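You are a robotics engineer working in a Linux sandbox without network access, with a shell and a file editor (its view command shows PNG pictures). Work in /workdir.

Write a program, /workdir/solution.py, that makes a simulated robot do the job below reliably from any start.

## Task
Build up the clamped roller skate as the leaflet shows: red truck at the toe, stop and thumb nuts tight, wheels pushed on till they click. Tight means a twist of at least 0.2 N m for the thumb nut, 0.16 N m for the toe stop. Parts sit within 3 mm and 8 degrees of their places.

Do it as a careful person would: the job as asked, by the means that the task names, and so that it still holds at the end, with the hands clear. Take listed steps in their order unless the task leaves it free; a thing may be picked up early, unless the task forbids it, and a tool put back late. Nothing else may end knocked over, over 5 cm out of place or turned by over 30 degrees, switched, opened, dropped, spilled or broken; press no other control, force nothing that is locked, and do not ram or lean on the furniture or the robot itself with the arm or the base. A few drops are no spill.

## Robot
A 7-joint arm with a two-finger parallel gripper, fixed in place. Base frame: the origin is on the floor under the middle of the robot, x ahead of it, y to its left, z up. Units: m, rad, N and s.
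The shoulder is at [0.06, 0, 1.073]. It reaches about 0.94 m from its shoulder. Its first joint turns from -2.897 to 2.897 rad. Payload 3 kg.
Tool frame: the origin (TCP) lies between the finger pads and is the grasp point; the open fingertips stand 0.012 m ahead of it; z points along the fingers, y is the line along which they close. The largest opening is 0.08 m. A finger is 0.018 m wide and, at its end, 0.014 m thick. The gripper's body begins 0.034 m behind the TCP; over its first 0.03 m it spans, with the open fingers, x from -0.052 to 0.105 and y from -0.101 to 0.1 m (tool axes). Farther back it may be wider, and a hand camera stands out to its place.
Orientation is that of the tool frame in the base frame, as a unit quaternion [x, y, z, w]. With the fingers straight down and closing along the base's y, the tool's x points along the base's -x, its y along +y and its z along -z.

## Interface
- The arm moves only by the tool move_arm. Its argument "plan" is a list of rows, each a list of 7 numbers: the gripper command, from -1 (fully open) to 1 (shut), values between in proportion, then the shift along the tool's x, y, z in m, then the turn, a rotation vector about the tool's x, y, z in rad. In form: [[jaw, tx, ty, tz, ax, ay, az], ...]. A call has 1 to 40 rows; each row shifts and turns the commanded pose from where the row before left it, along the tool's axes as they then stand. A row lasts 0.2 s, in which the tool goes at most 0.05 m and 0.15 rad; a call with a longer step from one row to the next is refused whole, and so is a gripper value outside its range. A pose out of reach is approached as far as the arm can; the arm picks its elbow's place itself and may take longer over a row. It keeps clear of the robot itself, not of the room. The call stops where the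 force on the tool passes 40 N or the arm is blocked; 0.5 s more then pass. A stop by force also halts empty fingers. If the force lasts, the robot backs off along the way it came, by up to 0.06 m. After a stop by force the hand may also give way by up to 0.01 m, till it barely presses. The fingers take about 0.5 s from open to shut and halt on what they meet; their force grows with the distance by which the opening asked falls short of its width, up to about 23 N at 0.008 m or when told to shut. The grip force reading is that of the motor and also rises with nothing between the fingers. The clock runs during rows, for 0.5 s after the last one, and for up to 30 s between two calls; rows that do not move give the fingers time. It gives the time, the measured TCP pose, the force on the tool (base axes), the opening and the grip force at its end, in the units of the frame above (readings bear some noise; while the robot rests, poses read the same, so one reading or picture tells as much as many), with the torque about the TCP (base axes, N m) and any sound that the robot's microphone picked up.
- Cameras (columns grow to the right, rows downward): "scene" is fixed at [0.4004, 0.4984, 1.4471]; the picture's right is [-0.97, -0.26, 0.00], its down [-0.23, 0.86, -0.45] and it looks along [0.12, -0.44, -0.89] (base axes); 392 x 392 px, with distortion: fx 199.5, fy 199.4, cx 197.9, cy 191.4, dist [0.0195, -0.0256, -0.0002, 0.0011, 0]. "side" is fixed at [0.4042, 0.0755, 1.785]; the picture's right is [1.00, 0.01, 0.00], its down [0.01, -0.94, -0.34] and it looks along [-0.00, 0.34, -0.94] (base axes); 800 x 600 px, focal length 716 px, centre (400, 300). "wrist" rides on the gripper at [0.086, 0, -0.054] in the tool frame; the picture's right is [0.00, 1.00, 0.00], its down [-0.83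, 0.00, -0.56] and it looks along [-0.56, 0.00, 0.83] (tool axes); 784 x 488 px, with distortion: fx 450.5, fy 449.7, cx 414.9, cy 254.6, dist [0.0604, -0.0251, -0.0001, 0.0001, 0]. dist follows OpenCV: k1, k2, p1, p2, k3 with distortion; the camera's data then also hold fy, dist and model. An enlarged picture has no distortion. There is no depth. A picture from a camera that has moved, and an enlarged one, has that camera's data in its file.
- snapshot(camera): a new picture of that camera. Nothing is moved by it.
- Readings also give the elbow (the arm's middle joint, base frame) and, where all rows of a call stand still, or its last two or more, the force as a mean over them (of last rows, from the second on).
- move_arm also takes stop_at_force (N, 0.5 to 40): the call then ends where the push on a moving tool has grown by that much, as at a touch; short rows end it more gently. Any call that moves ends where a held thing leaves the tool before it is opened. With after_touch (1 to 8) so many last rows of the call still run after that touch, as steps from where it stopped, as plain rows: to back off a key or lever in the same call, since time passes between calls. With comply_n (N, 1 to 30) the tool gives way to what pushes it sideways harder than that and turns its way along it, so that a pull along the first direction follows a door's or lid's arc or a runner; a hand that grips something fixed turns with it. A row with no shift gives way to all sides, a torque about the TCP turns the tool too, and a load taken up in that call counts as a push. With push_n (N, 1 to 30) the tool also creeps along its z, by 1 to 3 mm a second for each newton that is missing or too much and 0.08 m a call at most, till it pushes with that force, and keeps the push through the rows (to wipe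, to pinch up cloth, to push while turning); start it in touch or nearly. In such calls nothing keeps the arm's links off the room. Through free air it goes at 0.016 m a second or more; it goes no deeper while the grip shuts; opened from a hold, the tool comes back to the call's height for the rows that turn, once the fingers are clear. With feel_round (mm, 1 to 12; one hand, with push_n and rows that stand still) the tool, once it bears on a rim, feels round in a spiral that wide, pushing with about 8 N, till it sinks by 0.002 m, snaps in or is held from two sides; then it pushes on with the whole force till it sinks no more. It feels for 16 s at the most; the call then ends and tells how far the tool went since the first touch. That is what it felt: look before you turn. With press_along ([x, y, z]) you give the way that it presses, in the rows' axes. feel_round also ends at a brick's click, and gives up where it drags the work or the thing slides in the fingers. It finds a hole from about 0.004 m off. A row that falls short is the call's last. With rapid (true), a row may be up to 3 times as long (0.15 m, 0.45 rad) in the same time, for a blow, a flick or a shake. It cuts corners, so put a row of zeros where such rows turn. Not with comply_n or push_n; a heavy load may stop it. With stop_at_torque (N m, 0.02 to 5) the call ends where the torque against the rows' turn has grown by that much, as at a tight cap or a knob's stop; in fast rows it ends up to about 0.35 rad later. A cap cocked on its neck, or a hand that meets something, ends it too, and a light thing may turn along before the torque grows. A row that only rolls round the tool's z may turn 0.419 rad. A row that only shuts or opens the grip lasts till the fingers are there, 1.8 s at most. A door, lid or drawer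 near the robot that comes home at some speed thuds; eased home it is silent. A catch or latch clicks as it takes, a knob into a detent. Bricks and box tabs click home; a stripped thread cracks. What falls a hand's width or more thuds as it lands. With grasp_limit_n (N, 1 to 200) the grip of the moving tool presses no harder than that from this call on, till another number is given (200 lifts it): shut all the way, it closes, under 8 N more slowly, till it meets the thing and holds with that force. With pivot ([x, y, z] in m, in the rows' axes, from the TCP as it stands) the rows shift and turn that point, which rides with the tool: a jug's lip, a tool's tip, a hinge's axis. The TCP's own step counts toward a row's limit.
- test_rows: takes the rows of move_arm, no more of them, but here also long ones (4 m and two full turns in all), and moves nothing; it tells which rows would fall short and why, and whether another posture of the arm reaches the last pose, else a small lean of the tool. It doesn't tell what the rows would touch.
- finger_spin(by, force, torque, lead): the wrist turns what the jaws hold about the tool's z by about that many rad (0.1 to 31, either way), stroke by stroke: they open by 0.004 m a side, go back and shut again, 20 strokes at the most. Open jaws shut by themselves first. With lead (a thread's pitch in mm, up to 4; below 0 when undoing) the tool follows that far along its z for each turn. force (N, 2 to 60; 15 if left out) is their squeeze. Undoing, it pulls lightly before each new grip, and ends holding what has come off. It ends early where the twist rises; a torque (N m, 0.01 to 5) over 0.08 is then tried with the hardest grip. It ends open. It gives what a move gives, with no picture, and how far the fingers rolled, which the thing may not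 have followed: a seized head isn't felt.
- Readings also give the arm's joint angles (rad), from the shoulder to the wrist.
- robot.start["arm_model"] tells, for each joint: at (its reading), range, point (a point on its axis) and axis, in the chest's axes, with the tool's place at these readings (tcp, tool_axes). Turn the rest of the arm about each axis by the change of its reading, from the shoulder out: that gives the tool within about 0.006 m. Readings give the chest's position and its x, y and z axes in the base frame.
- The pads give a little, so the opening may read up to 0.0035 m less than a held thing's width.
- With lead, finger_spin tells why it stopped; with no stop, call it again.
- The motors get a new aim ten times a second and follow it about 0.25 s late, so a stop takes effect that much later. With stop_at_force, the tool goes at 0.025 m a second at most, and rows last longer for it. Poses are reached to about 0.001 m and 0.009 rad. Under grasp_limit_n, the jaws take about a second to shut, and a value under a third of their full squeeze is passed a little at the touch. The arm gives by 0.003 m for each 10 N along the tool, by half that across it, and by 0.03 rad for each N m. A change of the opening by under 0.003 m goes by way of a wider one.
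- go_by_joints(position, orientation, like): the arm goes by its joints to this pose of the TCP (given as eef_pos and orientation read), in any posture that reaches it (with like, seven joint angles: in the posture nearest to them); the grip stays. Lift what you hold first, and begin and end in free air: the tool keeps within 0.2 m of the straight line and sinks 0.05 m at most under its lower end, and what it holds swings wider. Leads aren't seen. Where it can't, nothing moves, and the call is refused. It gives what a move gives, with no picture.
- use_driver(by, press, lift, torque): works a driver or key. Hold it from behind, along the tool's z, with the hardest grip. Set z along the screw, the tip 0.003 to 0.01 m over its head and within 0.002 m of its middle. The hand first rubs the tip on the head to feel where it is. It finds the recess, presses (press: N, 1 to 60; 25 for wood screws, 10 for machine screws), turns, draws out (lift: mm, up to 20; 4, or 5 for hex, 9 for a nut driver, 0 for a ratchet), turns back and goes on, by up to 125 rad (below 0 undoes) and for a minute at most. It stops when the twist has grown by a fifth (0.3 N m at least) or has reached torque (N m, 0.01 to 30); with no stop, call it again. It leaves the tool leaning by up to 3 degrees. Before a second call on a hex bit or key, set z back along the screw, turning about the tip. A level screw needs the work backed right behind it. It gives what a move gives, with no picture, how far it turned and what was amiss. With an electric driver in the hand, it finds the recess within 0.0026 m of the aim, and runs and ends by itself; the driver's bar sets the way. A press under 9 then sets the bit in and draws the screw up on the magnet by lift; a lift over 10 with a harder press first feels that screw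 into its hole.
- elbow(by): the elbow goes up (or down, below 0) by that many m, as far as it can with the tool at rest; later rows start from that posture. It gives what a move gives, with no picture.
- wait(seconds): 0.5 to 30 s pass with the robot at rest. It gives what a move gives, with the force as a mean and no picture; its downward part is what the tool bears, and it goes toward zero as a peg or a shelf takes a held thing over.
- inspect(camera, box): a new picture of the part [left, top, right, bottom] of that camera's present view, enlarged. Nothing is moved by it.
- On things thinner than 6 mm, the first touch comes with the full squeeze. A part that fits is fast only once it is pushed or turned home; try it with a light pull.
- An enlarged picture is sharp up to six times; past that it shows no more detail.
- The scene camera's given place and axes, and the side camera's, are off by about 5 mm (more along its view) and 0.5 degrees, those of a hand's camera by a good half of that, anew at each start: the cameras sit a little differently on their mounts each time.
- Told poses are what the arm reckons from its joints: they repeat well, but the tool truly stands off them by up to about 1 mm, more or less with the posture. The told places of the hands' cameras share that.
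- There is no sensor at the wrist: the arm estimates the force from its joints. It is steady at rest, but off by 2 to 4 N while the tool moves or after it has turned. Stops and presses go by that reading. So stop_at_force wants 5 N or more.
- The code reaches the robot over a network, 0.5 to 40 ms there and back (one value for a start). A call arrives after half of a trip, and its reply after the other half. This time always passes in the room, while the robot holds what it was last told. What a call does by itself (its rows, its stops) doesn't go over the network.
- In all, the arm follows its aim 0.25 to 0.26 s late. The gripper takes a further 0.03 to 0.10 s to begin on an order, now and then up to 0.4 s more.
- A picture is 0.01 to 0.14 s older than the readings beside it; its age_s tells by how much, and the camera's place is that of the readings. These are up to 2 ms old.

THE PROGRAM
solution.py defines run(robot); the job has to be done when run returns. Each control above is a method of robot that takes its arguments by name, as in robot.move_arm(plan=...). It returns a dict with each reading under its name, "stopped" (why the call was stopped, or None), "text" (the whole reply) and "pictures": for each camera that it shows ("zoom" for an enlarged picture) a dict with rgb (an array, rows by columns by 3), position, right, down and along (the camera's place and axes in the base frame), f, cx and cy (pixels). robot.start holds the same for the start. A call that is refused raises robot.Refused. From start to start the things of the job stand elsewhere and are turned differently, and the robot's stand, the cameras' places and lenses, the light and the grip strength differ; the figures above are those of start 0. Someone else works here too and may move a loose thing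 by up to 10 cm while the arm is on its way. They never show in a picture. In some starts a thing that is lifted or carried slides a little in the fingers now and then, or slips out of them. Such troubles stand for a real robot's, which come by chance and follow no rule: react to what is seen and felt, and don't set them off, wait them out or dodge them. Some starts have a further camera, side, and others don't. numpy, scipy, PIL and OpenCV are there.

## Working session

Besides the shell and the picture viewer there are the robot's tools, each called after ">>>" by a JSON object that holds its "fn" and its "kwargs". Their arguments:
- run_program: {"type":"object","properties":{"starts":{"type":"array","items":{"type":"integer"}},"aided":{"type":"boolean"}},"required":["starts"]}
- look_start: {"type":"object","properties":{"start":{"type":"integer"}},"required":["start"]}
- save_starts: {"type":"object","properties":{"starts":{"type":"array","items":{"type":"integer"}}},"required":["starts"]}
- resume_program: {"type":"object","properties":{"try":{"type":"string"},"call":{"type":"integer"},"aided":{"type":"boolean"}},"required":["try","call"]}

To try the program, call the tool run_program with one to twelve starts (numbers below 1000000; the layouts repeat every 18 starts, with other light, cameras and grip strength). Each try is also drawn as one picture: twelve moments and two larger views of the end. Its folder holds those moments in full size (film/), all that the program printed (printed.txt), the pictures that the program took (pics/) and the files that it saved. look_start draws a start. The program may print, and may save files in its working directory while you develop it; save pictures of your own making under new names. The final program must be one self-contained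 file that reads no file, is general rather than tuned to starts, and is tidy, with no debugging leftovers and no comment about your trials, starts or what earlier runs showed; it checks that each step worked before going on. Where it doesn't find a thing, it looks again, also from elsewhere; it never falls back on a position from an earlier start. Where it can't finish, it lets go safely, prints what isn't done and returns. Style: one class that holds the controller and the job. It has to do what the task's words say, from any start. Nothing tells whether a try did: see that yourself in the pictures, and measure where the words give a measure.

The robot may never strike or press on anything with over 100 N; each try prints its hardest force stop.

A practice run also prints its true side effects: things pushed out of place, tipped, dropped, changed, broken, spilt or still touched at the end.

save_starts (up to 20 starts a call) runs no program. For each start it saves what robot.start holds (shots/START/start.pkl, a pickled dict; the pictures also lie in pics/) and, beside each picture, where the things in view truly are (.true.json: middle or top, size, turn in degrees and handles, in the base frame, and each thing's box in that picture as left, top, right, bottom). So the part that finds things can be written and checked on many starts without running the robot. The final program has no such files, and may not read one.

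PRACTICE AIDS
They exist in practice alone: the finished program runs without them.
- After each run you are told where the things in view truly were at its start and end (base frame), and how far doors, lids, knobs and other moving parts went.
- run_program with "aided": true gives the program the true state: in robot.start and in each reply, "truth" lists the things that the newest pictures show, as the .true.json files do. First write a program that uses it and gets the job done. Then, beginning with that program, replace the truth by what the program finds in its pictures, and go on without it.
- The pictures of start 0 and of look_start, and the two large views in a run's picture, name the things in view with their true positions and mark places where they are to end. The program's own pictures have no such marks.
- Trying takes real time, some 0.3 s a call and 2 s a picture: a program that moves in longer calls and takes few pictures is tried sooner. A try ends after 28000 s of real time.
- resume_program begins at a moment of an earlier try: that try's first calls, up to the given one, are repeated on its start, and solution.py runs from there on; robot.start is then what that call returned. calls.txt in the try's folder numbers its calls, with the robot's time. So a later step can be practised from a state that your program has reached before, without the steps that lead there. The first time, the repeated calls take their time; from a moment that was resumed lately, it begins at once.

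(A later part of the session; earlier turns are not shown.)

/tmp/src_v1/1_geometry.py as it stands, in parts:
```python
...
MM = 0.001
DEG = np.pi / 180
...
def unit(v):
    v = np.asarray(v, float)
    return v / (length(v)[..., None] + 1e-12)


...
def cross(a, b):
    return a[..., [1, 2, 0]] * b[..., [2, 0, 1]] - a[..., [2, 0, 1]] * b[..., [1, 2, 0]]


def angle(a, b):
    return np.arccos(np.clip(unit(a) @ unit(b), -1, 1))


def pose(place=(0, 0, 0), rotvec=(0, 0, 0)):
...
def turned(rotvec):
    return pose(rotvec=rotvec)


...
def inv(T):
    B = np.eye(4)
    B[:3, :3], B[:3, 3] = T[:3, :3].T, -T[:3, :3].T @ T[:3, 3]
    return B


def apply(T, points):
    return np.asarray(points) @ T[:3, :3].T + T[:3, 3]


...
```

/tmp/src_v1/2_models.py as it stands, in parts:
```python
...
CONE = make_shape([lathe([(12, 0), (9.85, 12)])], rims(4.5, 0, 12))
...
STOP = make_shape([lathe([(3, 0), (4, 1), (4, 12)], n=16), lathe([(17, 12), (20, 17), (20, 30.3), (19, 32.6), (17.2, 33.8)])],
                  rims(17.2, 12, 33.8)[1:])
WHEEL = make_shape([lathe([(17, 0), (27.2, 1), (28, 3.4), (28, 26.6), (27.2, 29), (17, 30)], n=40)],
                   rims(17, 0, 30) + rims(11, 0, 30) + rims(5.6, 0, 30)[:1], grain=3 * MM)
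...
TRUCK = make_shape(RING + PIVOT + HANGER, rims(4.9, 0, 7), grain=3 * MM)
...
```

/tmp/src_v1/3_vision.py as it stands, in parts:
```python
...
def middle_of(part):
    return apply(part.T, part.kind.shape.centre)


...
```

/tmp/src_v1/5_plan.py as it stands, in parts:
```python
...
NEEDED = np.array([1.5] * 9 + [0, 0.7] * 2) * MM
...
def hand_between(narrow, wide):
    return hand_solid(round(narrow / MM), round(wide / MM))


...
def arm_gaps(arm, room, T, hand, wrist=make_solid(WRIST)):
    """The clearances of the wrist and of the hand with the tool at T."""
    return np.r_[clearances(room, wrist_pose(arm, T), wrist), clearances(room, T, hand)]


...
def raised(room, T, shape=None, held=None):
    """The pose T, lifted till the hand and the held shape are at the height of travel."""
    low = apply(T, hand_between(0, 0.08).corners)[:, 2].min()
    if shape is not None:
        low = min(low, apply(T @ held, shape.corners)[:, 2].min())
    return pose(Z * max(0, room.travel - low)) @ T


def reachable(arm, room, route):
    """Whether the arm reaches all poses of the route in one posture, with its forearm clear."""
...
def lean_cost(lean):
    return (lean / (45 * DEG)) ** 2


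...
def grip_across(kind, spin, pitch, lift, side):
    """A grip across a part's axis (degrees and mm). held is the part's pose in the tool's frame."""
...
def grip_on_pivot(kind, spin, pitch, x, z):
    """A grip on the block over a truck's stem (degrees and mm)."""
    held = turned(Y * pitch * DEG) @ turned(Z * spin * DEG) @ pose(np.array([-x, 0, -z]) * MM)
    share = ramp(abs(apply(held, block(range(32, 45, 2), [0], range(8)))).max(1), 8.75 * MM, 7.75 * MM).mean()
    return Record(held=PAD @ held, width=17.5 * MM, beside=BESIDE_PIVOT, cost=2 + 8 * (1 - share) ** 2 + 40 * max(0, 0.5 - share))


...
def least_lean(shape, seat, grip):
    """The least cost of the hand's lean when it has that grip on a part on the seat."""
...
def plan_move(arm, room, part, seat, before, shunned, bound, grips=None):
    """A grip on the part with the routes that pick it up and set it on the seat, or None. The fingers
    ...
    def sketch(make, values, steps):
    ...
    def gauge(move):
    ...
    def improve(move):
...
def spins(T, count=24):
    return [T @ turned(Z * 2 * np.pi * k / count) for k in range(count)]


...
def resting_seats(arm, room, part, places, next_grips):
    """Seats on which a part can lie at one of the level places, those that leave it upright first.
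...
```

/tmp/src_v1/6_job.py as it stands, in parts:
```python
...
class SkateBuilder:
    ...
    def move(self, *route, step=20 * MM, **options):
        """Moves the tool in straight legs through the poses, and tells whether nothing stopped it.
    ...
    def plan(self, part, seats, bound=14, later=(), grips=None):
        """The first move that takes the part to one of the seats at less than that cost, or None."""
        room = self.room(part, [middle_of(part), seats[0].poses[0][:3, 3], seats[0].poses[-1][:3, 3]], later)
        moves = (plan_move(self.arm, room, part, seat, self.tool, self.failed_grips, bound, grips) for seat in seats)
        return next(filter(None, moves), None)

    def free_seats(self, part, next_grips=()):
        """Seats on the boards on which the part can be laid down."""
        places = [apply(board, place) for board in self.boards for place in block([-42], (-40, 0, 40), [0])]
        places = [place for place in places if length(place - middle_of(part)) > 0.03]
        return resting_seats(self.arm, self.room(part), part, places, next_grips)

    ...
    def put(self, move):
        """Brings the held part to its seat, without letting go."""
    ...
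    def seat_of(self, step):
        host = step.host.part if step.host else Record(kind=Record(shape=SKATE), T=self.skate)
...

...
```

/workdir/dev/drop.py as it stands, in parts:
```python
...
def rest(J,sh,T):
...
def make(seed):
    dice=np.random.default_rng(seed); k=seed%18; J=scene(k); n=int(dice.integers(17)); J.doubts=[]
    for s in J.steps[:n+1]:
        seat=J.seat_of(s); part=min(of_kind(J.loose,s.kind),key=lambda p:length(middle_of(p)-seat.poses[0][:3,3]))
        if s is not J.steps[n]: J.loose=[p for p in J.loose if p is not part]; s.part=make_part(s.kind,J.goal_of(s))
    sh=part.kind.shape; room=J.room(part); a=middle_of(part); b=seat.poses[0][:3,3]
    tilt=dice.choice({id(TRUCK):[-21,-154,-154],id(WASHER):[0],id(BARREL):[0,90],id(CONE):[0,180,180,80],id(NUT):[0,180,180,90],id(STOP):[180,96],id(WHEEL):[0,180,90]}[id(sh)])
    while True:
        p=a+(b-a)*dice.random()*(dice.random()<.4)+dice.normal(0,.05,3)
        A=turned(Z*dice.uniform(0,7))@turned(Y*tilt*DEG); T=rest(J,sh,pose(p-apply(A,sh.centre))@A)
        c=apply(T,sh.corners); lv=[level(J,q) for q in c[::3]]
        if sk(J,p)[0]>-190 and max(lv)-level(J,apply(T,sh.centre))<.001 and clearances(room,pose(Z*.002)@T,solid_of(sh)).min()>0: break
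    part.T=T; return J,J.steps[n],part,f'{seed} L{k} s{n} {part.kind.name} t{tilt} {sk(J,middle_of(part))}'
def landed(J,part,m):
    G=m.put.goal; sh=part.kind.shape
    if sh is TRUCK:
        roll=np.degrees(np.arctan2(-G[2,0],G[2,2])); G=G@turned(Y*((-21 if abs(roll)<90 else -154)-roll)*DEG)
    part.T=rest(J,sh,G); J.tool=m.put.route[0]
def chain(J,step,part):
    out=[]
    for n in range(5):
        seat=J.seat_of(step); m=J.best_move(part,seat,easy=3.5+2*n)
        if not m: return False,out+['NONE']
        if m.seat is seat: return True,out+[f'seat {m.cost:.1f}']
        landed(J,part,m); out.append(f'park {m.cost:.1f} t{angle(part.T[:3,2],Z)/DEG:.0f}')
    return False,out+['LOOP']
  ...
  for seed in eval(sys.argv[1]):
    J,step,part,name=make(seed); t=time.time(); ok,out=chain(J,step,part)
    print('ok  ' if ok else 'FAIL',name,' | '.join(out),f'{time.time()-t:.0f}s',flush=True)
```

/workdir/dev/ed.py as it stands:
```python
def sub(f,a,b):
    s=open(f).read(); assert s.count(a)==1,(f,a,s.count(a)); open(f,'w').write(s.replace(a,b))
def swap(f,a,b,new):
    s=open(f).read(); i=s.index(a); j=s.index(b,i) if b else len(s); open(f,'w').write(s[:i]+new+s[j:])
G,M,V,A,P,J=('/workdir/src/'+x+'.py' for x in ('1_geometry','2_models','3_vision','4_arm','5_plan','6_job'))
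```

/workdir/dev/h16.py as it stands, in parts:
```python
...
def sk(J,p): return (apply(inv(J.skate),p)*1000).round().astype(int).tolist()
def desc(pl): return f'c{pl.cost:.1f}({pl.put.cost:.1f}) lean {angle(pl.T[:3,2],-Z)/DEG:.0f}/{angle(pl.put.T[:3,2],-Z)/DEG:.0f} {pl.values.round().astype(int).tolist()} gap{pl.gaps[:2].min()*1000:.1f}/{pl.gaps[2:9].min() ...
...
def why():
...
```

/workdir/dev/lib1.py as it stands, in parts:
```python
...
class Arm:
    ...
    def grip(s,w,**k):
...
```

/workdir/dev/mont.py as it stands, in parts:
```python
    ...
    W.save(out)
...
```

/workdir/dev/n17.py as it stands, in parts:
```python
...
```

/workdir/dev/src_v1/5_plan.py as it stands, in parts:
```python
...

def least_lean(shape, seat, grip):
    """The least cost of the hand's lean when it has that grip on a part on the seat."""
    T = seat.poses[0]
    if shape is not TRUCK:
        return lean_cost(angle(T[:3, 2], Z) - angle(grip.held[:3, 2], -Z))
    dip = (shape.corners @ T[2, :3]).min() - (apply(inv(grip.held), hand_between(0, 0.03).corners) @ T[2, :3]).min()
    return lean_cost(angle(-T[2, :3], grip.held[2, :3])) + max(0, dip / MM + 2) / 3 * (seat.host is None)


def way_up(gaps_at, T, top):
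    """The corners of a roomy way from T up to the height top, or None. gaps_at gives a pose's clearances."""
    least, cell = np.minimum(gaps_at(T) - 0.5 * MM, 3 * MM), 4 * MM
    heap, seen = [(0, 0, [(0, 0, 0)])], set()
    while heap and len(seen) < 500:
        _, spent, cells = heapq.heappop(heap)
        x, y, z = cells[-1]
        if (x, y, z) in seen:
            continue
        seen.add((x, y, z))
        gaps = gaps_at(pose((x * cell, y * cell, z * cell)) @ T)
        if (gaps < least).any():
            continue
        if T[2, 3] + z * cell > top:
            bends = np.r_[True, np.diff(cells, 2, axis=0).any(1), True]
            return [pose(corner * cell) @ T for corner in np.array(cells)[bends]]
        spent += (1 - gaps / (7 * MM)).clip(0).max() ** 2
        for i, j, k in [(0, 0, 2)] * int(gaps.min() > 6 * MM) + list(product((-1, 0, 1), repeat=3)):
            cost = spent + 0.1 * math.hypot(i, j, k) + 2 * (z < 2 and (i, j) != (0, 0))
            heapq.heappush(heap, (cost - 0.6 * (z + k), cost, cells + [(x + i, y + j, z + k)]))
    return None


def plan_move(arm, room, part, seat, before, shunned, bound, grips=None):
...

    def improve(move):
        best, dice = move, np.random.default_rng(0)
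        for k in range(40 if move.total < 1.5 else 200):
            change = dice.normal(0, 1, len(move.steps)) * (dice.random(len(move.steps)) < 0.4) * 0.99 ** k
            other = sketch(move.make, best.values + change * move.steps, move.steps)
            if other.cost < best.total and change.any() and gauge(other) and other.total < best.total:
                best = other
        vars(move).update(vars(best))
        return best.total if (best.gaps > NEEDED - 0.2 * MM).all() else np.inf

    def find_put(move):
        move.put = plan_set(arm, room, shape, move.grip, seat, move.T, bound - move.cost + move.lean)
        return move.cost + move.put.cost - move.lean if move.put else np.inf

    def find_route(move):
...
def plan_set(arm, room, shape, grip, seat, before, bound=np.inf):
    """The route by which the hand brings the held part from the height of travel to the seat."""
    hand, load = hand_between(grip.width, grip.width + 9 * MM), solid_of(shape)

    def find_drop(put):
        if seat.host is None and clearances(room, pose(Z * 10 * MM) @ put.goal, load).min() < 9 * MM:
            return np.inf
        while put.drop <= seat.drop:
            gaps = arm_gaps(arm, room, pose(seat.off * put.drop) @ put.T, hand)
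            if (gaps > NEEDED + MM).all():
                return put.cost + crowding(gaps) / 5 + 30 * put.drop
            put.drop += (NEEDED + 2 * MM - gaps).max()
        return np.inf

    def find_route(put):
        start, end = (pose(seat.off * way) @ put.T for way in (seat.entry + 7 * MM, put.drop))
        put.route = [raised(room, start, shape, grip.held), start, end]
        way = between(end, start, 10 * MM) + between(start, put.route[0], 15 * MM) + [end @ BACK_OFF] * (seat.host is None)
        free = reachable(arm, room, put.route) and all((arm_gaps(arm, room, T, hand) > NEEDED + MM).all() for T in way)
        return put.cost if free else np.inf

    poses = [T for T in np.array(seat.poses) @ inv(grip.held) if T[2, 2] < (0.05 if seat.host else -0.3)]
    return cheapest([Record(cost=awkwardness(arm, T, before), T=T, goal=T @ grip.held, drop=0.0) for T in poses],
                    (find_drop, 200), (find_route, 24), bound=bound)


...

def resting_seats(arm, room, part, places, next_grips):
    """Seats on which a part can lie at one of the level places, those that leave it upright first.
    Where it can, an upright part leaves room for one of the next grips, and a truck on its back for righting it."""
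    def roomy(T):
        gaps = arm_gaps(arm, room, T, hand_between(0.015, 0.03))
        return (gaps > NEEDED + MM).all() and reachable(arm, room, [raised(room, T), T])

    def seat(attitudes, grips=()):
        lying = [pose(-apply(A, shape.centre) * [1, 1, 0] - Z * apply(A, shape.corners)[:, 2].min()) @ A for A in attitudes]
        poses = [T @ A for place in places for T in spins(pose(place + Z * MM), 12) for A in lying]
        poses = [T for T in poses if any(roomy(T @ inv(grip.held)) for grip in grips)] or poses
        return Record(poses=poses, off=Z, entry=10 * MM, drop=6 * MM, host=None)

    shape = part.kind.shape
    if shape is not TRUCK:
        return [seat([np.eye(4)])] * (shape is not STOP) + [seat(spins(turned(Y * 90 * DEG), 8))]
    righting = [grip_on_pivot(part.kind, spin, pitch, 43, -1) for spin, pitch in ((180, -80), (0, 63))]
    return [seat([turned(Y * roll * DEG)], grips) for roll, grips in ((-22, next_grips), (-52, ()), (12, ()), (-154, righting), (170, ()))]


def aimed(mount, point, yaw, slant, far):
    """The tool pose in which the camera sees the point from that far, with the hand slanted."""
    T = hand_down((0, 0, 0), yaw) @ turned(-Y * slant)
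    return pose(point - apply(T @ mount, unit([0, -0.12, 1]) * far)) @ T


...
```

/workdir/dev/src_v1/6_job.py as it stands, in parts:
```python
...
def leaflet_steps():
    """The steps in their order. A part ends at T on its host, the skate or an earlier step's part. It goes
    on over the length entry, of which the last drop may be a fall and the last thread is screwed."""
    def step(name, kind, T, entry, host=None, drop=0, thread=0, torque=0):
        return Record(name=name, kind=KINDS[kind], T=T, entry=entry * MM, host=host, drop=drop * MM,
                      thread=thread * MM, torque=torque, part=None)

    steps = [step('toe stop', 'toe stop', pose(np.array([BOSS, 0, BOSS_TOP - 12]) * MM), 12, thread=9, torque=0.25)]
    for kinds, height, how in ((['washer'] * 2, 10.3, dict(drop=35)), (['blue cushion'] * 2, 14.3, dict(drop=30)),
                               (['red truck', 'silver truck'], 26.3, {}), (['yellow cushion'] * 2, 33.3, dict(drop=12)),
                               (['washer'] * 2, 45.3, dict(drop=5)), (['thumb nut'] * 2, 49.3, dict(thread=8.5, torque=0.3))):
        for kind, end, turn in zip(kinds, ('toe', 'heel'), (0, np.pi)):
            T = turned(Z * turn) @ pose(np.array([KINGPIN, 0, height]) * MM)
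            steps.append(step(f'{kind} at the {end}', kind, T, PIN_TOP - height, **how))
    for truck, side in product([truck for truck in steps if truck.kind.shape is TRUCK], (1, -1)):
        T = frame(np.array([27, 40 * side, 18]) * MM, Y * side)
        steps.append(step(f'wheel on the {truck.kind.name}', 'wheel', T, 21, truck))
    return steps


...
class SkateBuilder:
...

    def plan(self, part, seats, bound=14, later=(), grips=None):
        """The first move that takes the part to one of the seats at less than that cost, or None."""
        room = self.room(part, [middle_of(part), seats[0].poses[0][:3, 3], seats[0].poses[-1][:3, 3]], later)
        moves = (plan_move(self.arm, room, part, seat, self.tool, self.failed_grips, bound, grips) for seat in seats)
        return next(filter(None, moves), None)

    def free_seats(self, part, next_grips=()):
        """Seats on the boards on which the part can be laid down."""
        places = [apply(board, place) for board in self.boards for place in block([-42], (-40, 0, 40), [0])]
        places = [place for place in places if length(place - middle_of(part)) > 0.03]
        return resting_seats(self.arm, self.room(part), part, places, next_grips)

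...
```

```bash
cd /workdir/dev; cat > e40.py <<'P'
from ed import *
swap(P,'def least_lean','def way_up','''def least_lean(shape, seat, grip):
    """The least cost of the hand's lean, and of its dip below a part that is laid down, when it has that grip."""
    up = grip.held[:3, :3] @ seat.poses[0][2, :3]
    if shape is not TRUCK:
        tilt = math.acos(np.clip(seat.poses[0][2, 2], -1, 1))
        up = min((turned(Y * tilt * way)[:3, :3] @ grip.held[:3, 2] for way in (1, -1)), key=lambda up: up[2])
    if seat.host:
        return lean_cost(angle(up, -Z))
    dip = (apply(grip.held, shape.corners) @ up).min() - (hand_between(0, 0.03).corners @ up).min()
    return lean_cost(angle(up, -Z)) + max(0, dip / MM + 2 if shape is TRUCK else (dip - seat.drop) / MM + 3) / 3


''')
swap(P,'    def improve(move):','    def find_put','''    def improve(move):
        better, dice = [move], np.random.default_rng(0)
        for k in range(40 if move.total < 1.5 else 200):
            change = dice.normal(0, 1, len(move.steps)) * (dice.random(len(move.steps)) < 0.4) * 0.99 ** k
            other = sketch(move.make, better[-1].values + change * move.steps, move.steps)
            if other.cost < better[-1].total and change.any() and gauge(other) and other.total < better[-1].total:
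                better.append(other)
        for best in better[::-1]:
            if (best.gaps > NEEDED - 0.2 * MM).all() and reachable(arm, room, [best.top, best.T]):
                vars(move).update(vars(best))
                return best.total
        return np.inf

''')
sub(P,'''    poses = [T for T in np.array(seat.poses) @ inv(grip.held) if''','''    square = turned(Z * math.atan2(grip.held[1, 0], grip.held[1, 1]) * (shape is not TRUCK))
    poses = [T for T in np.array(seat.poses) @ inv(grip.held @ square) if''')
swap(P,'def resting_seats','def aimed','''def resting_seats(arm, room, part, places, next_grips):
    """Seats on which a part can lie at one of the level places, those that leave it most upright first.
    Where it can, a seat leaves room for one of the next grips, or for righting the part."""
    def roomy(T):
        gaps = arm_gaps(arm, room, T, hand_between(0.015, 0.03))
        return (gaps > NEEDED + MM).all() and reachable(arm, room, [raised(room, T), T])

    def seat(tilt, grips=(), drop=6):
        A = turned(Y * tilt * DEG)
        A = pose(-apply(A, shape.centre) * [1, 1, 0] - Z * apply(A, shape.corners)[:, 2].min()) @ A
        poses = [T @ A for place in places for T in spins(pose(place + Z * MM), 12)]
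        poses = [T for T in poses if any(roomy(T @ inv(grip.held)) for grip in grips)] or poses
        poses = [spun for T in poses for spun in spins(T, 1 if shape is TRUCK else 2)]
        return Record(poses=poses, off=Z, entry=10 * MM, drop=drop * MM, host=None)

    shape = part.kind.shape
    if shape is TRUCK:
        righting = [grip_on_pivot(part.kind, spin, pitch, 43, -1) for spin, pitch in ((180, -80), (0, 63))]
        return [seat(-22, next_grips), seat(-52), seat(12), seat(-154, righting), seat(170)]
    righting = [grip_across(part.kind, spin, pitch, 0, 0) for spin, pitch in product((0, 180), (-48, 48))]
    return [seat(0)] * (shape is not STOP) + [seat(90, righting), seat(104, righting, 10), seat(180)]


''')
sub(J,"33.3, dict(drop=12)","33.3, dict(drop=18)")
P
python3 e40.py; cd ..; python3 - <<'P'
import re
s=open('/workdir/dev/drop.py').read()
s=s.replace("id(CONE):[0,180,180,80]","id(CONE):[0,180,180,100]")
s=s.replace("    part.T=rest(J,sh,G)","""    else:
        t=angle(G[:3,2],Z)/DEG
        if 60<t<130: G=turned(unit(np.cross(Z,G[:3,2]))*((100 if sh is CONE else 96 if sh is STOP else 90)-t)*DEG)@pose(-apply(G,sh.centre))@G; G=pose(apply(m.put.goal,sh.centre))@G
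    part.T=rest(J,sh,G)""")
s=s.replace("    J,step,part,name=make(seed); t","    J,step,part,name=make(seed); x,y,_=sk(J,middle_of(part))\n    if abs(y)<48 and abs(x)<135: continue\n    t")
open('/workdir/dev/drop.py','w').write(s)
P
python3 dev/n17.py | head -5;  (timeout 500 python3 dev/drop.py "8,68,94,1,135,43,58,92,62" > /tmp/d1a.txt 2>&1 & timeout 500 python3 dev/drop.py "123,131,145,119,133,82,125,64,104,69" > /tmp/d1b.txt 2>&1; wait); cat /tmp/d1?.txt
```

```text
NONE [{'gauge': (230, 14.6)}] 1.50827956199646
   NONE [{}] 4.724308013916016
   NONE [{}, {'gauge': (206, 7.6), 'in_reach': (26, 8.0), 'improve': (24, 4.3), 'find_put': (20, inf)}] 22.292579174041748
   NONE [{'find_drop': (1, inf)}, {'gauge': (226, 5.1), 'in_reach': (32, 5.1), 'improve': (30, 2.8), 'find_put': (29, inf)}] 42.11186194419861
   c0.7(0.0) lean 0/0 [254, -180, -6, 0, 7, 0] gap10.0/10.0/2.8 [] 43.853787660598755
ok   8 L8 s12 thumb nut t180 [-141, -73, -122] park 2.2 t180 | park 5.0 t90 | seat 2.8 80s
ok   68 L14 s8 yellow cushion t180 [168, -256, -124] park 0.7 t180 | park 3.3 t100 | park 1.5 t100 | seat 5.1 104s
FAIL 94 L4 s0 toe stop t180 [-8, -342, -113] park 1.6 t180 | park 0.7 t180 | park 0.7 t180 | park 0.4 t180 | park 0.6 t180 | LOOP 240s
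ok   1 L1 s8 yellow cushion t180 [149, 203, -116] park 3.5 t100 | seat 4.7 37s
ok   123 L15 s0 toe stop t96 [69, -280, -101] park 4.6 t96 | seat 2.8 17s
FAIL 131 L5 s7 yellow cushion t180 [179, -31, -124] NONE 27s
ok   145 L1 s8 yellow cushion t180 [8, 78, -124] park 7.1 t100 | park 1.1 t100 | park 1.0 t100 | seat 3.9 113s
ok   119 L11 s7 yellow cushion t100 [-70, 123, -119] park 5.9 t100 | park 1.1 t100 | park 0.8 t100 | seat 4.6 102s
ok   133 L7 s8 yellow cushion t100 [-164, 123, -119] park 2.0 t100 | seat 4.8 21s
FAIL 82 L10 s12 thumb nut t90 [-100, 57, -109] NONE 75s
FAIL 125 L17 s7 yellow cushion t100 [-57, 49, -111] NONE 24s
```

```bash
cd /workdir; cat > dev/dd.py <<'P'
from drop import *
import h as H
J,step,part,name=make(int(sys.argv[1])); print(name)
old=H.plan_set; N=[0]
def ps(arm,room,shape,grip,seat,before,bound=np.inf):
    LOGS.clear(); r=old(arm,room,shape,grip,seat,before,bound); N[0]+=1
    if N[0]<int(sys.argv[2]): print('    set ang',round(np.degrees(np.arctan2(grip.held[0,2],grip.held[2,2]))),'lean',round(angle(before[:3,2],-Z)/DEG),'held',(grip.held[:3,3]*1000).round(),'ll',round(least_lean(shape,seat,grip),1), r and (round(r.cost,1),round(r.drop*1000,1),round(angle(r.T[:3,2],-Z)/DEG)), LOGS[-1] if not r else '')
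    return r
H.plan_set=ps
for n in range(int(sys.argv[3])):
    t=time.time(); seats=[J.seat_of(step)]+J.free_seats(part); print('seats',[len(s.poses) for s in seats],round(time.time()-t))
    for s in seats:
        N[0]=0; t=time.time(); m=J.plan(part,[s]); print(' ',round(angle(s.poses[0][:3,2],Z)/DEG),desc(m),why()[-1:] if not m else sk(J,m.put.goal[:3,3]),round(time.time()-t))
        if m: break
    if not m or m.seat.host: break
    landed(J,part,m)
P
python3 dev/dd.py 94 8 1 > /tmp/a.txt & python3 dev/dd.py 119 6 3 > /tmp/b.txt; wait; cat /tmp/a.txt /tmp/b.txt
```

```text
94 L4 s0 toe stop t180 [-8, -342, -113]
seats [24, 10, 4, 144] 3
    set ang -35 lean 35 held [ 10.   0. -11.] ll 10.4 None {}
    set ang -34 lean 34 held [ 10.   0. -11.] ll 10.5 None {}
    set ang -38 lean 38 held [ 11.   0. -11.] ll 9.9 None {}
    set ang -35 lean 35 held [ 10.   0. -11.] ll 10.4 None {}
  0 NONE [{'gauge': (56, 13.4), 'in_reach': (5, 13.4), 'improve': (4, 11.3), 'find_put': (4, inf)}] 3
    set ang 29 lean 29 held [ -8.   0. -11.] ll 1.9 None {'find_drop': (5, inf)}
    set ang 27 lean 27 held [-10.   0. -13.] ll 2.0 None {'find_drop': (5, inf)}
    set ang 29 lean 29 held [ -8.   0. -12.] ll 1.9 None {'find_drop': (5, inf)}
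    set ang 27 lean 27 held [-10.   0. -13.] ll 2.0 None {'find_drop': (5, inf)}
    set ang 28 lean 28 held [ -9.   0. -12.] ll 1.9 None {'find_drop': (5, inf)}
    set ang 25 lean 25 held [-11.   0. -12.] ll 2.1 None {'find_drop': (5, inf)}
    set ang -41 lean 41 held [14.  0. -5.] ll 5.5 None {}
  90 NONE [{'gauge': (55, 5.5), 'in_reach': (17, 5.5), 'improve': (12, 3.1), 'find_put': (11, inf)}] 8
    set ang 28 lean 28 held [ -8.   0. -11.] ll 1.1 None {'find_drop': (2, inf)}
    set ang 27 lean 27 held [ -8.   0. -13.] ll 1.2 None {'find_drop': (2, inf)}
    set ang -34 lean 34 held [ 10.   0. -11.] ll 0.9 None {'find_drop': (2, inf)}
    set ang -33 lean 33 held [ 10.   0. -11.] ll 0.9 None {'find_drop': (2, inf)}
    set ang -33 lean 33 held [ 10.   0. -11.] ll 0.9 None {'find_drop': (2, inf)}
    set ang -32 lean 32 held [ 11.   0. -11.] ll 0.9 None {'find_drop': (2, inf)}
    set ang 26 lean 26 held [ -8.   0. -13.] ll 1.2 None {'find_drop': (2, inf)}
  104 NONE [{'gauge': (67, 4.8), 'in_reach': (28, 4.8), 'improve': (22, 2.1), 'find_put': (22, inf)}] 9
    set ang -30 lean 30 held [  9.   0. -13.] ll 0.5 (np.float64(0.5), 0.0, 30) 
  180 c1.6(0.5) lean 30/30 [331, 150, -5, 0, 7, 0] gap10.0/8.8/3.3 [-58, 206, -86] 1
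119 L11 s7 yellow cushion t100 [-70, 123, -119]
seats [24, 144, 144, 144, 144] 2
    set ang 61 lean 22 held [-10.   0.   8.] ll 7.0 None {}
  0 NONE [{'gauge': (248, 8.8), 'in_reach': (30, 8.8), 'improve': (16, 12.0), 'find_put': (1, inf)}] 15
  0 NONE [{'gauge': (44, 19.2)}] 1
    set ang 62 lean 21 held [-9.  0.  8.] ll 0.4 (np.float64(0.8), np.float64(2.8), 36) 
  90 c5.9(0.8) lean 21/36 [192, -118, 2, -9, 6, 3] gap10.0/2.3/2.1 [-8, 211, -109] 8
seats [24, 120, 120, 120, 120] 1
    set ang 99 lean 21 held [-7.  0. 12.] ll 3.2 None {'find_drop': (17, inf)}
    set ang 98 lean 21 held [-4.  0. 11.] ll 3.3 None {'find_drop': (17, inf)}
    set ang 98 lean 20 held [-7.  0. 11.] ll 3.3 None {'find_drop': (17, inf)}
    set ang 96 lean 19 held [-7.  0. 11.] ll 3.5 None {'find_drop': (17, inf)}
    set ang 89 lean 11 held [0. 0. 7.] ll 4.1 None {'find_drop': (17, inf)}
  0 NONE [{'gauge': (157, 5.7), 'in_reach': (39, 5.7), 'improve': (30, 4.5), 'find_put': (30, inf)}] 15
    set ang 113 lean 35 held [-5.  0. 13.] ll 8.3 None {'find_drop': (96, inf)}
    set ang 114 lean 36 held [-3.  0. 13.] ll 8.3 None {'find_drop': (98, inf)}
  0 NONE [{'gauge': (44, 12.6), 'in_reach': (2, 12.6), 'improve': (2, 11.6), 'find_put': (2, inf)}] 1
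    set ang 77 lean 4 held [1. 0. 4.] ll 0.1 None {'find_drop': (60, inf)}
    set ang 75 lean 5 held [0. 0. 4.] ll 0.1 None {'find_drop': (60, inf)}
    set ang -77 lean 4 held [-1.  0.  4.] ll 0.1 None {'find_drop': (60, inf)}
    set ang -77 lean 4 held [-0.  0.  5.] ll 0.1 None {'find_drop': (60, inf)}
    set ang 79 lean 4 held [-4.  0.  6.] ll 0.1 (np.float64(0.4), np.float64(2.8), 18) 
  90 c1.1(0.4) lean 4/18 [173, -101, -1, -3, 7, 0] gap10.0/7.6/2.8 [-37, -248, -110] 4
seats [24, 120, 120, 120, 120] 1
    set ang -108 lean 28 held [-1.  0.  9.] ll 2.6 None {'find_drop': (18, inf)}
    set ang 85 lean 8 held [-4.  0.  6.] ll 4.4 None {}
    set ang -87 lean 7 held [4. 0. 5.] ll 4.3 None {}
    set ang -94 lean 14 held [4. 0. 7.] ll 3.7 None {'find_drop': (17, inf)}
    set ang 93 lean 13 held [-5.  0.  6.] ll 3.7 None {'find_drop': (18, inf)}
  0 NONE [{'gauge': (136, 5.4), 'in_reach': (31, 5.4), 'improve': (30, 4.9), 'find_put': (30, inf)}] 15
  0 NONE [{'gauge': (38, 15.4)}] 1
    set ang 79 lean 1 held [-1.  0.  3.] ll 0.1 (np.float64(0.4), np.float64(6.0), 18) 
  90 c0.8(0.4) lean 1/18 [187, -101, -3, 0, 8, 0] gap10.0/8.5/3.0 [-37, -205, -110] 1
```

```bash
cd /workdir/dev; cat > e41.py <<'P'
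from ed import *
sub(P,'''    return lean_cost(angle(up, -Z)) + max(0, dip / MM + 2 if shape is TRUCK else (dip - seat.drop) / MM + 3) / 3
''','''    return lean_cost(angle(up, -Z)) + max(0, (dip / MM + 2) / 3 if shape is TRUCK else (dip - seat.drop) / MM + 2)
''')
swap(P,'def resting_seats','def aimed','''def resting_seats(arm, room, part, places, next_grips):
    """Seats on which a part can be let go at one of the level places, those that leave it most upright first.
    Where it can, an upright truck leaves room for one of the next grips, and one on its back for righting it."""
    def roomy(T):
        gaps = arm_gaps(arm, room, T, hand_between(0.015, 0.03))
        return (gaps > NEEDED + MM).all() and reachable(arm, room, [raised(room, T), T])

    def seat(tilt, grips=()):
        A = turned(Y * tilt * DEG)
        A = pose(-apply(A, shape.centre) * [1, 1, 0] - Z * apply(A, shape.corners)[:, 2].min()) @ A
        poses = [T @ spun for place in places for T in spins(pose(place + Z * MM), 12) for spun in spins(A, 1 + (shape is not TRUCK))]
        poses = [T for T in poses if any(roomy(T @ inv(grip.held)) for grip in grips)] or poses
        return Record(poses=poses, off=Z, entry=10 * MM, drop=6 * MM, host=None)

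    shape = part.kind.shape
    if shape is TRUCK:
        righting = [grip_on_pivot(part.kind, spin, pitch, 43, -1) for spin, pitch in ((180, -80), (0, 63))]
        return [seat(-22, next_grips), seat(-52), seat(12), seat(-154, righting), seat(170)]
    tilts = (90, 104, 76, 0, 180) if shape is WHEEL else [0, 25, 45] * (shape is not STOP) + [90, 108, 180]
    return [seat(tilt) for tilt in tilts if shape is WHEEL or tilt < max(angle(part.T[:3, 2], Z) / DEG + 20, tilts[0] + 1)]


''')
P
python3 e41.py; cd ..; python3 - <<'P'
s=open('/workdir/dev/drop.py').read()
s=s.replace("        if 60<t<130: G=","        if 1<t<60: G=pose(apply(G,sh.centre))@turned(unit(np.cross(Z,G[:3,2]))*-t*DEG)@pose(-apply(G,sh.centre))@G\n        if 60<t<130: G=")
s=s.replace("out.append(f'park {m.cost:.1f} t{angle(part.T[:3,2],Z)/DEG:.0f}')","out.append(f'park {m.cost:.1f} t{angle(m.put.goal[:3,2],Z)/DEG:.0f}')")
open('/workdir/dev/drop.py','w').write(s)
P
python3 dev/n17.py | head -6;  (timeout 500 python3 dev/drop.py "8,68,94,1,135,43,58,92,62" > /tmp/d1a.txt 2>&1 & timeout 500 python3 dev/drop.py "123,131,145,119,133,82,125,64,104,69" > /tmp/d1b.txt 2>&1; wait); cat /tmp/d1?.txt
```

```text
NONE [{'gauge': (230, 14.6)}] 1.6558048725128174
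   NONE [{}] 2.3147287368774414
   NONE [{}] 2.960688352584839
   NONE [{}] 3.586230516433716
   c4.4(1.9) lean 33/58 [94, -147, -11, -1, 7, 0] gap10.0/4.5/2.9 [] 5.787224769592285
   c3.3(2.1) lean 16/57 [261, -164, -9, 0, 7, 0] gap10.0/8.1/2.5 [{'find_drop': (53, inf)}] 8.776244640350342
ok   8 L8 s12 thumb nut t180 [-141, -73, -122] park 2.3 t180 | park 6.2 t90 | seat 3.9 60s
ok   68 L14 s8 yellow cushion t180 [168, -256, -124] park 0.7 t180 | park 3.3 t90 | park 1.6 t90 | seat 7.4 109s
ok   94 L4 s0 toe stop t180 [-8, -342, -113] park 2.3 t108 | seat 4.1 13s
ok   1 L1 s8 yellow cushion t180 [149, 203, -116] park 3.3 t108 | seat 4.7 38s
ok   135 L9 s8 yellow cushion t180 [94, -132, -116] park 2.7 t108 | park 2.9 t45 | seat 1.4 47s
ok   43 L7 s8 yellow cushion t180 [-159, 72, -124] park 0.7 t180 | park 3.9 t90 | seat 5.9 48s
ok   58 L4 s8 yellow cushion t180 [-68, 81, -124] park 7.0 t108 | park 0.9 t90 | seat 6.3 64s
ok   92 L2 s7 yellow cushion t180 [-163, 57, -124] park 3.9 t90 | park 2.0 t45 | seat 0.6 55s
ok   62 L8 s7 yellow cushion t180 [-96, -59, -116] park 8.2 t90 | park 2.9 t45 | seat 0.7 46s
ok   123 L15 s0 toe stop t96 [69, -280, -101] park 3.3 t108 | seat 2.8 31s
FAIL 131 L5 s7 yellow cushion t180 [179, -31, -124] NONE 22s
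ok   145 L1 s8 yellow cushion t180 [8, 78, -124] park 6.8 t108 | park 8.0 t25 | seat 0.9 54s
ok   119 L11 s7 yellow cushion t100 [-70, 123, -119] park 5.9 t90 | park 3.4 t25 | seat 0.7 66s
ok   133 L7 s8 yellow cushion t100 [-164, 123, -119] park 11.7 t25 | seat 0.6 17s
FAIL 82 L10 s12 thumb nut t90 [-100, 57, -109] NONE 135s
FAIL 125 L17 s7 yellow cushion t100 [-57, 49, -111] NONE 23s
ok   64 L10 s8 yellow cushion t100 [-69, 61, -111] park 7.1 t108 | park 2.5 t45 | seat 0.8 70s
ok   104 L14 s11 thumb nut t90 [23, 92, -117] park 1.2 t90 | seat 5.4 45s
```

```bash
cd /workdir/dev; cat > e42.py <<'P'
from ed import *
swap(J,'    def plan(self','    def free_seats','''    def plan(self, part, seats, bound=14, later=(), grips=None):
        """A move that takes the part to one of the seats at less than that cost, or None.
        A later seat is only preferred where it is far easier."""
        room, move = self.room(part, [middle_of(part), seats[0].poses[0][:3, 3], seats[0].poses[-1][:3, 3]], later), None
        for seat in seats:
            if bound > 0:
                move = plan_move(self.arm, room, part, seat, self.tool, self.failed_grips, bound, grips) or move
                bound = move.cost - 5 if move else bound
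        return move

''')
P
python3 e42.py; cd ..; python3 dev/dd.py 68 5 3 > /tmp/a.txt & (python3 dev/dd.py 131 4 1;python3 dev/dd.py 82 4 1) > /tmp/b.txt; wait; cat /tmp/a.txt /tmp/b.txt | cut -c1-200
```

```text
68 L14 s8 yellow cushion t180 [168, -256, -124]
seats [24, 144, 144, 144, 144, 144, 144] 0
  0 NONE [{'gauge': (126, 14.7)}] 1
  0 NONE [{}] 1
  25 NONE [{}] 1
  45 NONE [{}] 1
    set ang 31 lean 31 held [-1.  0.  9.] ll 2.1 None {}
    set ang 30 lean 30 held [-2.  0.  8.] ll 2.4 None {}
    set ang 31 lean 31 held [-0.  0.  9.] ll 2.2 None {}
    set ang 31 lean 31 held [-1.  0.  9.] ll 2.4 None {}
  90 NONE [{'gauge': (80, 11.8), 'in_reach': (5, 11.8), 'improve': (5, 5.7), 'find_put': (4, inf)}] 5
    set ang 24 lean 24 held [1. 0. 5.] ll 1.2 None {'find_drop': (63, inf)}
    set ang 24 lean 24 held [1. 0. 5.] ll 1.1 None {'find_drop': (63, inf)}
    set ang 22 lean 22 held [1. 0. 5.] ll 1.2 None {'find_drop': (63, inf)}
    set ang 21 lean 21 held [3. 0. 5.] ll 1.3 None {'find_drop': (64, inf)}
  108 NONE [{'gauge': (113, 5.4), 'in_reach': (31, 5.4), 'improve': (30, 1.9), 'find_put': (18, inf)}] 23
    set ang 11 lean 11 held [0. 0. 4.] ll 0.1 (np.float64(0.2), 0.0, 11) 
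  180 c0.7(0.2) lean 11/11 [306, -169, -5, 0, 7, 0] gap10.0/10.0/2.8 [-27, 203, -109] 1
seats [24, 120, 120, 120, 120, 120, 120] 0
    set ang -40 lean 40 held [-3.  0.  7.] ll 9.7 None {}
    set ang -47 lean 47 held [-4.  0.  7.] ll 8.8 None {}
    set ang -46 lean 46 held [-3.  0.  6.] ll 8.9 None {}
    set ang -46 lean 46 held [-3.  0.  7.] ll 8.8 None {}
  0 NONE [{'gauge': (327, 13.7), 'in_reach': (9, 13.7), 'improve': (9, 10.6), 'find_put': (9, inf)}] 7
  0 NONE [{}] 0
  25 NONE [{}] 1
  45 NONE [{}] 1
    set ang -52 lean 52 held [-1.  0.  9.] ll 0.7 None {'find_drop': (54, inf)}
    set ang 35 lean 35 held [2. 0. 6.] ll 1.5 None {'find_drop': (53, inf)}
    set ang 35 lean 35 held [3. 0. 6.] ll 1.5 None {'find_drop': (55, inf)}
    set ang 35 lean 35 held [2. 0. 6.] ll 1.5 None {'find_drop': (53, inf)}
  90 c3.3(1.9) lean 35/55 [95, -145, -8, 0, 7, 0] gap8.9/8.4/2.6 [-51, -246, -109] 6
seats [24, 120, 120, 120, 120, 120] 0
    set ang 85 lean 10 held [-5.  0.  9.] ll 4.5 None {}
    set ang -85 lean 9 held [4. 0. 9.] ll 4.5 None {}
    set ang 83 lean 8 held [-6.  0.  8.] ll 4.6 None {}
    set ang -84 lean 9 held [9. 0. 8.] ll 4.5 None {}
  0 NONE [{'gauge': (165, 7.5), 'in_reach': (30, 7.5), 'improve': (30, 5.5), 'find_put': (20, inf)}] 23
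  0 NONE [{'gauge': (15, 20.8)}] 1
  25 NONE [{'gauge': (68, 9.0), 'in_reach': (12, 9.0), 'improve': (10, inf)}] 11
    set ang 84 lean 9 held [-5.  0.  9.] ll 1.3 None {'find_drop': (59, inf)}
    set ang 85 lean 11 held [-4.  0. 10.] ll 1.2 None {'find_drop': (58, inf)}
    set ang 83 lean 10 held [-8.  0.  9.] ll 1.4 None {'find_drop': (57, inf)}
    set ang 83 lean 11 held [-2.  0. 10.] ll 1.3 None {'find_drop': (57, inf)}
  45 NONE [{'gauge': (106, 6.0), 'in_reach': (32, 6.0), 'improve': (30, 2.3), 'find_put': (15, inf)}] 25
    set ang 80 lean 8 held [-5.  0.  8.] ll 0.0 (np.float64(0.6), np.float64(5.9), 28) 
  90 c1.6(0.6) lean 8/28 [77, -100, 0, -5, 7, 0] gap10.0/8.0/2.8 [-48, -205, -109] 1
131 L5 s7 yellow cushion t180 [179, -31, -124]
seats [24, 144, 144, 144, 144, 144, 144] 0
  0 NONE [{'gauge': (185, 19.4)}] 2
  0 NONE [{}] 1
  25 NONE [{}] 1
  45 NONE [{}] 1
  90 NONE [{'gauge': (104, 12.4), 'in_reach': (2, 12.4), 'improve': (2, inf)}] 3
  108 NONE [{'gauge': (185, 12.0), 'in_reach': (4, 12.0), 'improve': (4, inf)}] 4
  180 NONE [{'gauge': (228, 12.8), 'in_reach': (9, 12.8), 'improve': (9, inf)}] 8
82 L10 s12 thumb nut t90 [-100, 57, -109]
seats [24, 144, 144, 144, 144, 144] 0
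  0 NONE [{'gauge': (244, 10.8), 'in_reach': (23, 10.8), 'improve': (22, inf)}] 21
  0 NONE [{'gauge': (40, 10.8), 'in_reach': (12, 10.8), 'improve': (11, inf)}] 12
  25 NONE [{'gauge': (102, 10.4), 'in_reach': (28, 10.4), 'improve': (24, inf)}] 24
  45 NONE [{'gauge': (145, 10.3), 'in_reach': (39, 10.3), 'improve': (29, inf)}] 27
  90 NONE [{'gauge': (204, 10.6), 'in_reach': (42, 10.6), 'improve': (30, inf)}] 31
  108 NONE [{'gauge': (201, 11.2), 'in_reach': (36, 11.2), 'improve': (25, inf)}] 28
```

```bash
cd /workdir/dev; cat > e43.py <<'P'
from ed import *
sub(P,"(dip - seat.drop) / MM + 2)","(dip - seat.drop) / MM + 5)")
sub(P,"entry=10 * MM, drop=6 * MM, host=None)","entry=10 * MM, drop=(6 if shape is TRUCK else 8) * MM, host=None)")
P
python3 e43.py; cd ..; (timeout 570 python3 dev/drop.py "68,1,43,58,145,133,104,8,94,123" > /tmp/d1a.txt 2>&1 & timeout 570 python3 dev/drop.py "range(150,250)" > /tmp/d1b.txt 2>&1; wait); cat /tmp/d1?.txt
```

```text
ok   68 L14 s8 yellow cushion t180 [168, -256, -124] park 0.7 t180 | park 3.3 t90 | park 1.5 t90 | seat 5.1 93s
ok   1 L1 s8 yellow cushion t180 [149, 203, -116] park 4.3 t90 | seat 4.7 15s
ok   43 L7 s8 yellow cushion t180 [-159, 72, -124] park 0.7 t180 | park 4.3 t90 | seat 5.3 48s
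ok   58 L4 s8 yellow cushion t180 [-68, 81, -124] park 7.0 t108 | park 0.9 t90 | seat 6.3 58s
ok   145 L1 s8 yellow cushion t180 [8, 78, -124] park 6.2 t90 | park 4.6 t25 | seat 0.6 41s
ok   133 L7 s8 yellow cushion t100 [-164, 123, -119] park 2.0 t90 | seat 4.8 26s
ok   104 L14 s11 thumb nut t90 [23, 92, -117] park 1.2 t90 | seat 5.4 49s
ok   8 L8 s12 thumb nut t180 [-141, -73, -122] park 2.3 t180 | park 5.5 t90 | seat 4.1 50s
ok   94 L4 s0 toe stop t180 [-8, -342, -113] park 2.3 t108 | seat 3.8 13s
ok   123 L15 s0 toe stop t96 [69, -280, -101] park 3.3 t108 | seat 2.8 21s
ok   150 L6 s8 yellow cushion t0 [-6, 61, -116] seat 6.1 9s
ok   151 L7 s12 thumb nut t180 [-19, 228, -114] park 4.6 t90 | seat 4.1 19s
ok   152 L8 s11 thumb nut t0 [-30, 178, -114] seat 0.3 1s
ok   153 L9 s11 thumb nut t90 [25, 105, -117] seat 3.5 6s
ok   156 L12 s16 wheel t0 [-145, 327, -115] seat 2.8 1s
ok   157 L13 s0 toe stop t180 [21, -357, -113] park 3.0 t90 | seat 4.1 21s
ok   159 L15 s14 wheel t90 [-20, -175, -94] seat 0.4 1s
ok   160 L16 s1 washer t0 [37, -130, -120] seat 3.5 4s
ok   161 L17 s16 wheel t180 [-92, 209, -107] park 3.0 t90 | seat 0.4 22s
ok   162 L0 s9 washer t0 [-17, 254, -120] seat 1.1 2s
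ok   164 L2 s9 washer t0 [84, -152, -120] seat 0.9 2s
ok   165 L3 s9 washer t0 [45, 130, -120] seat 1.4 3s
ok   166 L4 s15 wheel t90 [-48, -268, -94] seat 0.6 1s
ok   167 L5 s13 wheel t0 [-58, 198, -107] seat 2.5 1s
ok   168 L6 s6 silver truck t-21 [51, 284, -109] seat 0.8 1s
ok   169 L7 s15 wheel t180 [-65, -263, -107] park 2.9 t90 | seat 0.5 15s
ok   170 L8 s13 wheel t90 [-75, 152, -94] seat 0.5 1s
ok   171 L9 s13 wheel t0 [-62, 207, -107] seat 2.5 1s
ok   172 L10 s5 red truck t-21 [187, -15, -117] seat 3.7 9s
ok   173 L11 s14 wheel t0 [-60, -186, -107] seat 2.5 1s
ok   174 L12 s6 silver truck t-154 [-10, 175, -106] park 3.0 t154 | park 6.5 t52 | seat 0.6 24s
ok   176 L14 s3 blue cushion t90 [221, -116, -118] seat 5.9 5s
ok   178 L16 s9 washer t0 [17, -166, -120] seat 1.1 2s
ok   179 L17 s16 wheel t90 [-137, 258, -94] seat 0.6 1s
ok   180 L0 s4 blue cushion t90 [-156, -48, -118] park 7.2 t45 | seat 0.8 40s
ok   181 L1 s11 thumb nut t90 [63, -154, -109] park 1.4 t45 | seat 0.2 6s
ok   182 L2 s13 wheel t0 [-62, 235, -107] seat 2.5 1s
ok   183 L3 s16 wheel t90 [-59, 210, -94] seat 0.4 1s
ok   184 L4 s6 silver truck t-21 [181, 96, -117] seat 0.7 0s
ok   185 L5 s4 blue cushion t0 [-160, 84, -124] seat 0.6 1s
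ok   186 L6 s0 toe stop t96 [37, -410, -109] seat 2.8 1s
ok   187 L7 s9 washer t0 [-6, -261, -120] seat 1.0 2s
ok   188 L8 s7 yellow cushion t0 [137, -84, -124] seat 1.4 2s
ok   189 L9 s6 silver truck t-154 [191, 43, -114] park 5.4 t154 | park 6.4 t52 | seat 1.0 17s
FAIL 190 L10 s5 red truck t-154 [182, -188, -114] NONE 19s
ok   192 L12 s14 wheel t180 [24, -62, -107] park 3.4 t104 | seat 0.4 70s
ok   193 L13 s10 washer t0 [-1, -216, -120] seat 1.3 2s
ok   194 L14 s15 wheel t90 [-24, -277, -94] seat 0.3 1s
ok   195 L15 s4 blue cushion t0 [-115, 318, -124] seat 0.8 1s
FAIL 196 L16 s4 blue cushion t90 [85, 106, -118] NONE 77s
ok   197 L17 s15 wheel t90 [-113, -374, -102] seat 0.4 1s
ok   198 L0 s6 silver truck t-154 [101, 57, -106] park 4.0 t154 | park 5.9 t52 | seat 0.6 12s
FAIL 200 L2 s0 toe stop t96 [149, -77, -109] NONE 58s
ok   202 L4 s3 blue cushion t0 [-5, 283, -116] seat 0.8 1s
ok   203 L5 s5 red truck t-154 [146, -199, -106] park 1.4 t154 | park 5.8 t52 | seat 0.7 8s
ok   204 L6 s12 thumb nut t180 [126, -384, -122] park 6.5 t90 | seat 4.1 7s
ok   205 L7 s9 washer t0 [51, -201, -120] seat 1.0 2s
ok   206 L8 s9 washer t0 [28, 175, -120] seat 1.6 2s
ok   207 L9 s1 washer t0 [-61, -144, -120] seat 2.4 3s
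ok   208 L10 s15 wheel t90 [-87, -168, -94] seat 0.4 1s
ok   209 L11 s11 thumb nut t180 [-7, 260, -114] park 4.8 t90 | seat 2.9 9s
ok   210 L12 s4 blue cushion t90 [-73, -429, -118] seat 3.2 1s
ok   211 L13 s2 washer t0 [24, -79, -128] seat 6.5 28s
ok   212 L14 s0 toe stop t96 [55, -268, -101] park 0.4 t90 | seat 2.8 3s
ok   213 L15 s2 washer t0 [68, 146, -120] seat 1.5 2s
FAIL 214 L16 s0 toe stop t180 [181, -270, -113] NONE 2s
ok   215 L17 s14 wheel t90 [-84, -139, -94] seat 0.6 1s
ok   216 L0 s16 wheel t90 [-121, 233, -94] seat 0.4 1s
ok   217 L1 s12 thumb nut t90 [-12, 406, -117] seat 2.7 1s
ok   218 L2 s9 washer t0 [49, -213, -120] seat 0.8 1s
ok   219 L3 s2 washer t0 [176, -206, -128] seat 2.4 2s
ok   220 L4 s13 wheel t90 [-45, 222, -94] seat 0.3 0s
ok   221 L5 s6 silver truck t-154 [116, 110, -114] park 3.0 t154 | park 6.0 t52 | seat 0.6 11s
ok   222 L6 s6 silver truck t-154 [42, 265, -106] park 7.3 t52 | seat 0.6 10s
```

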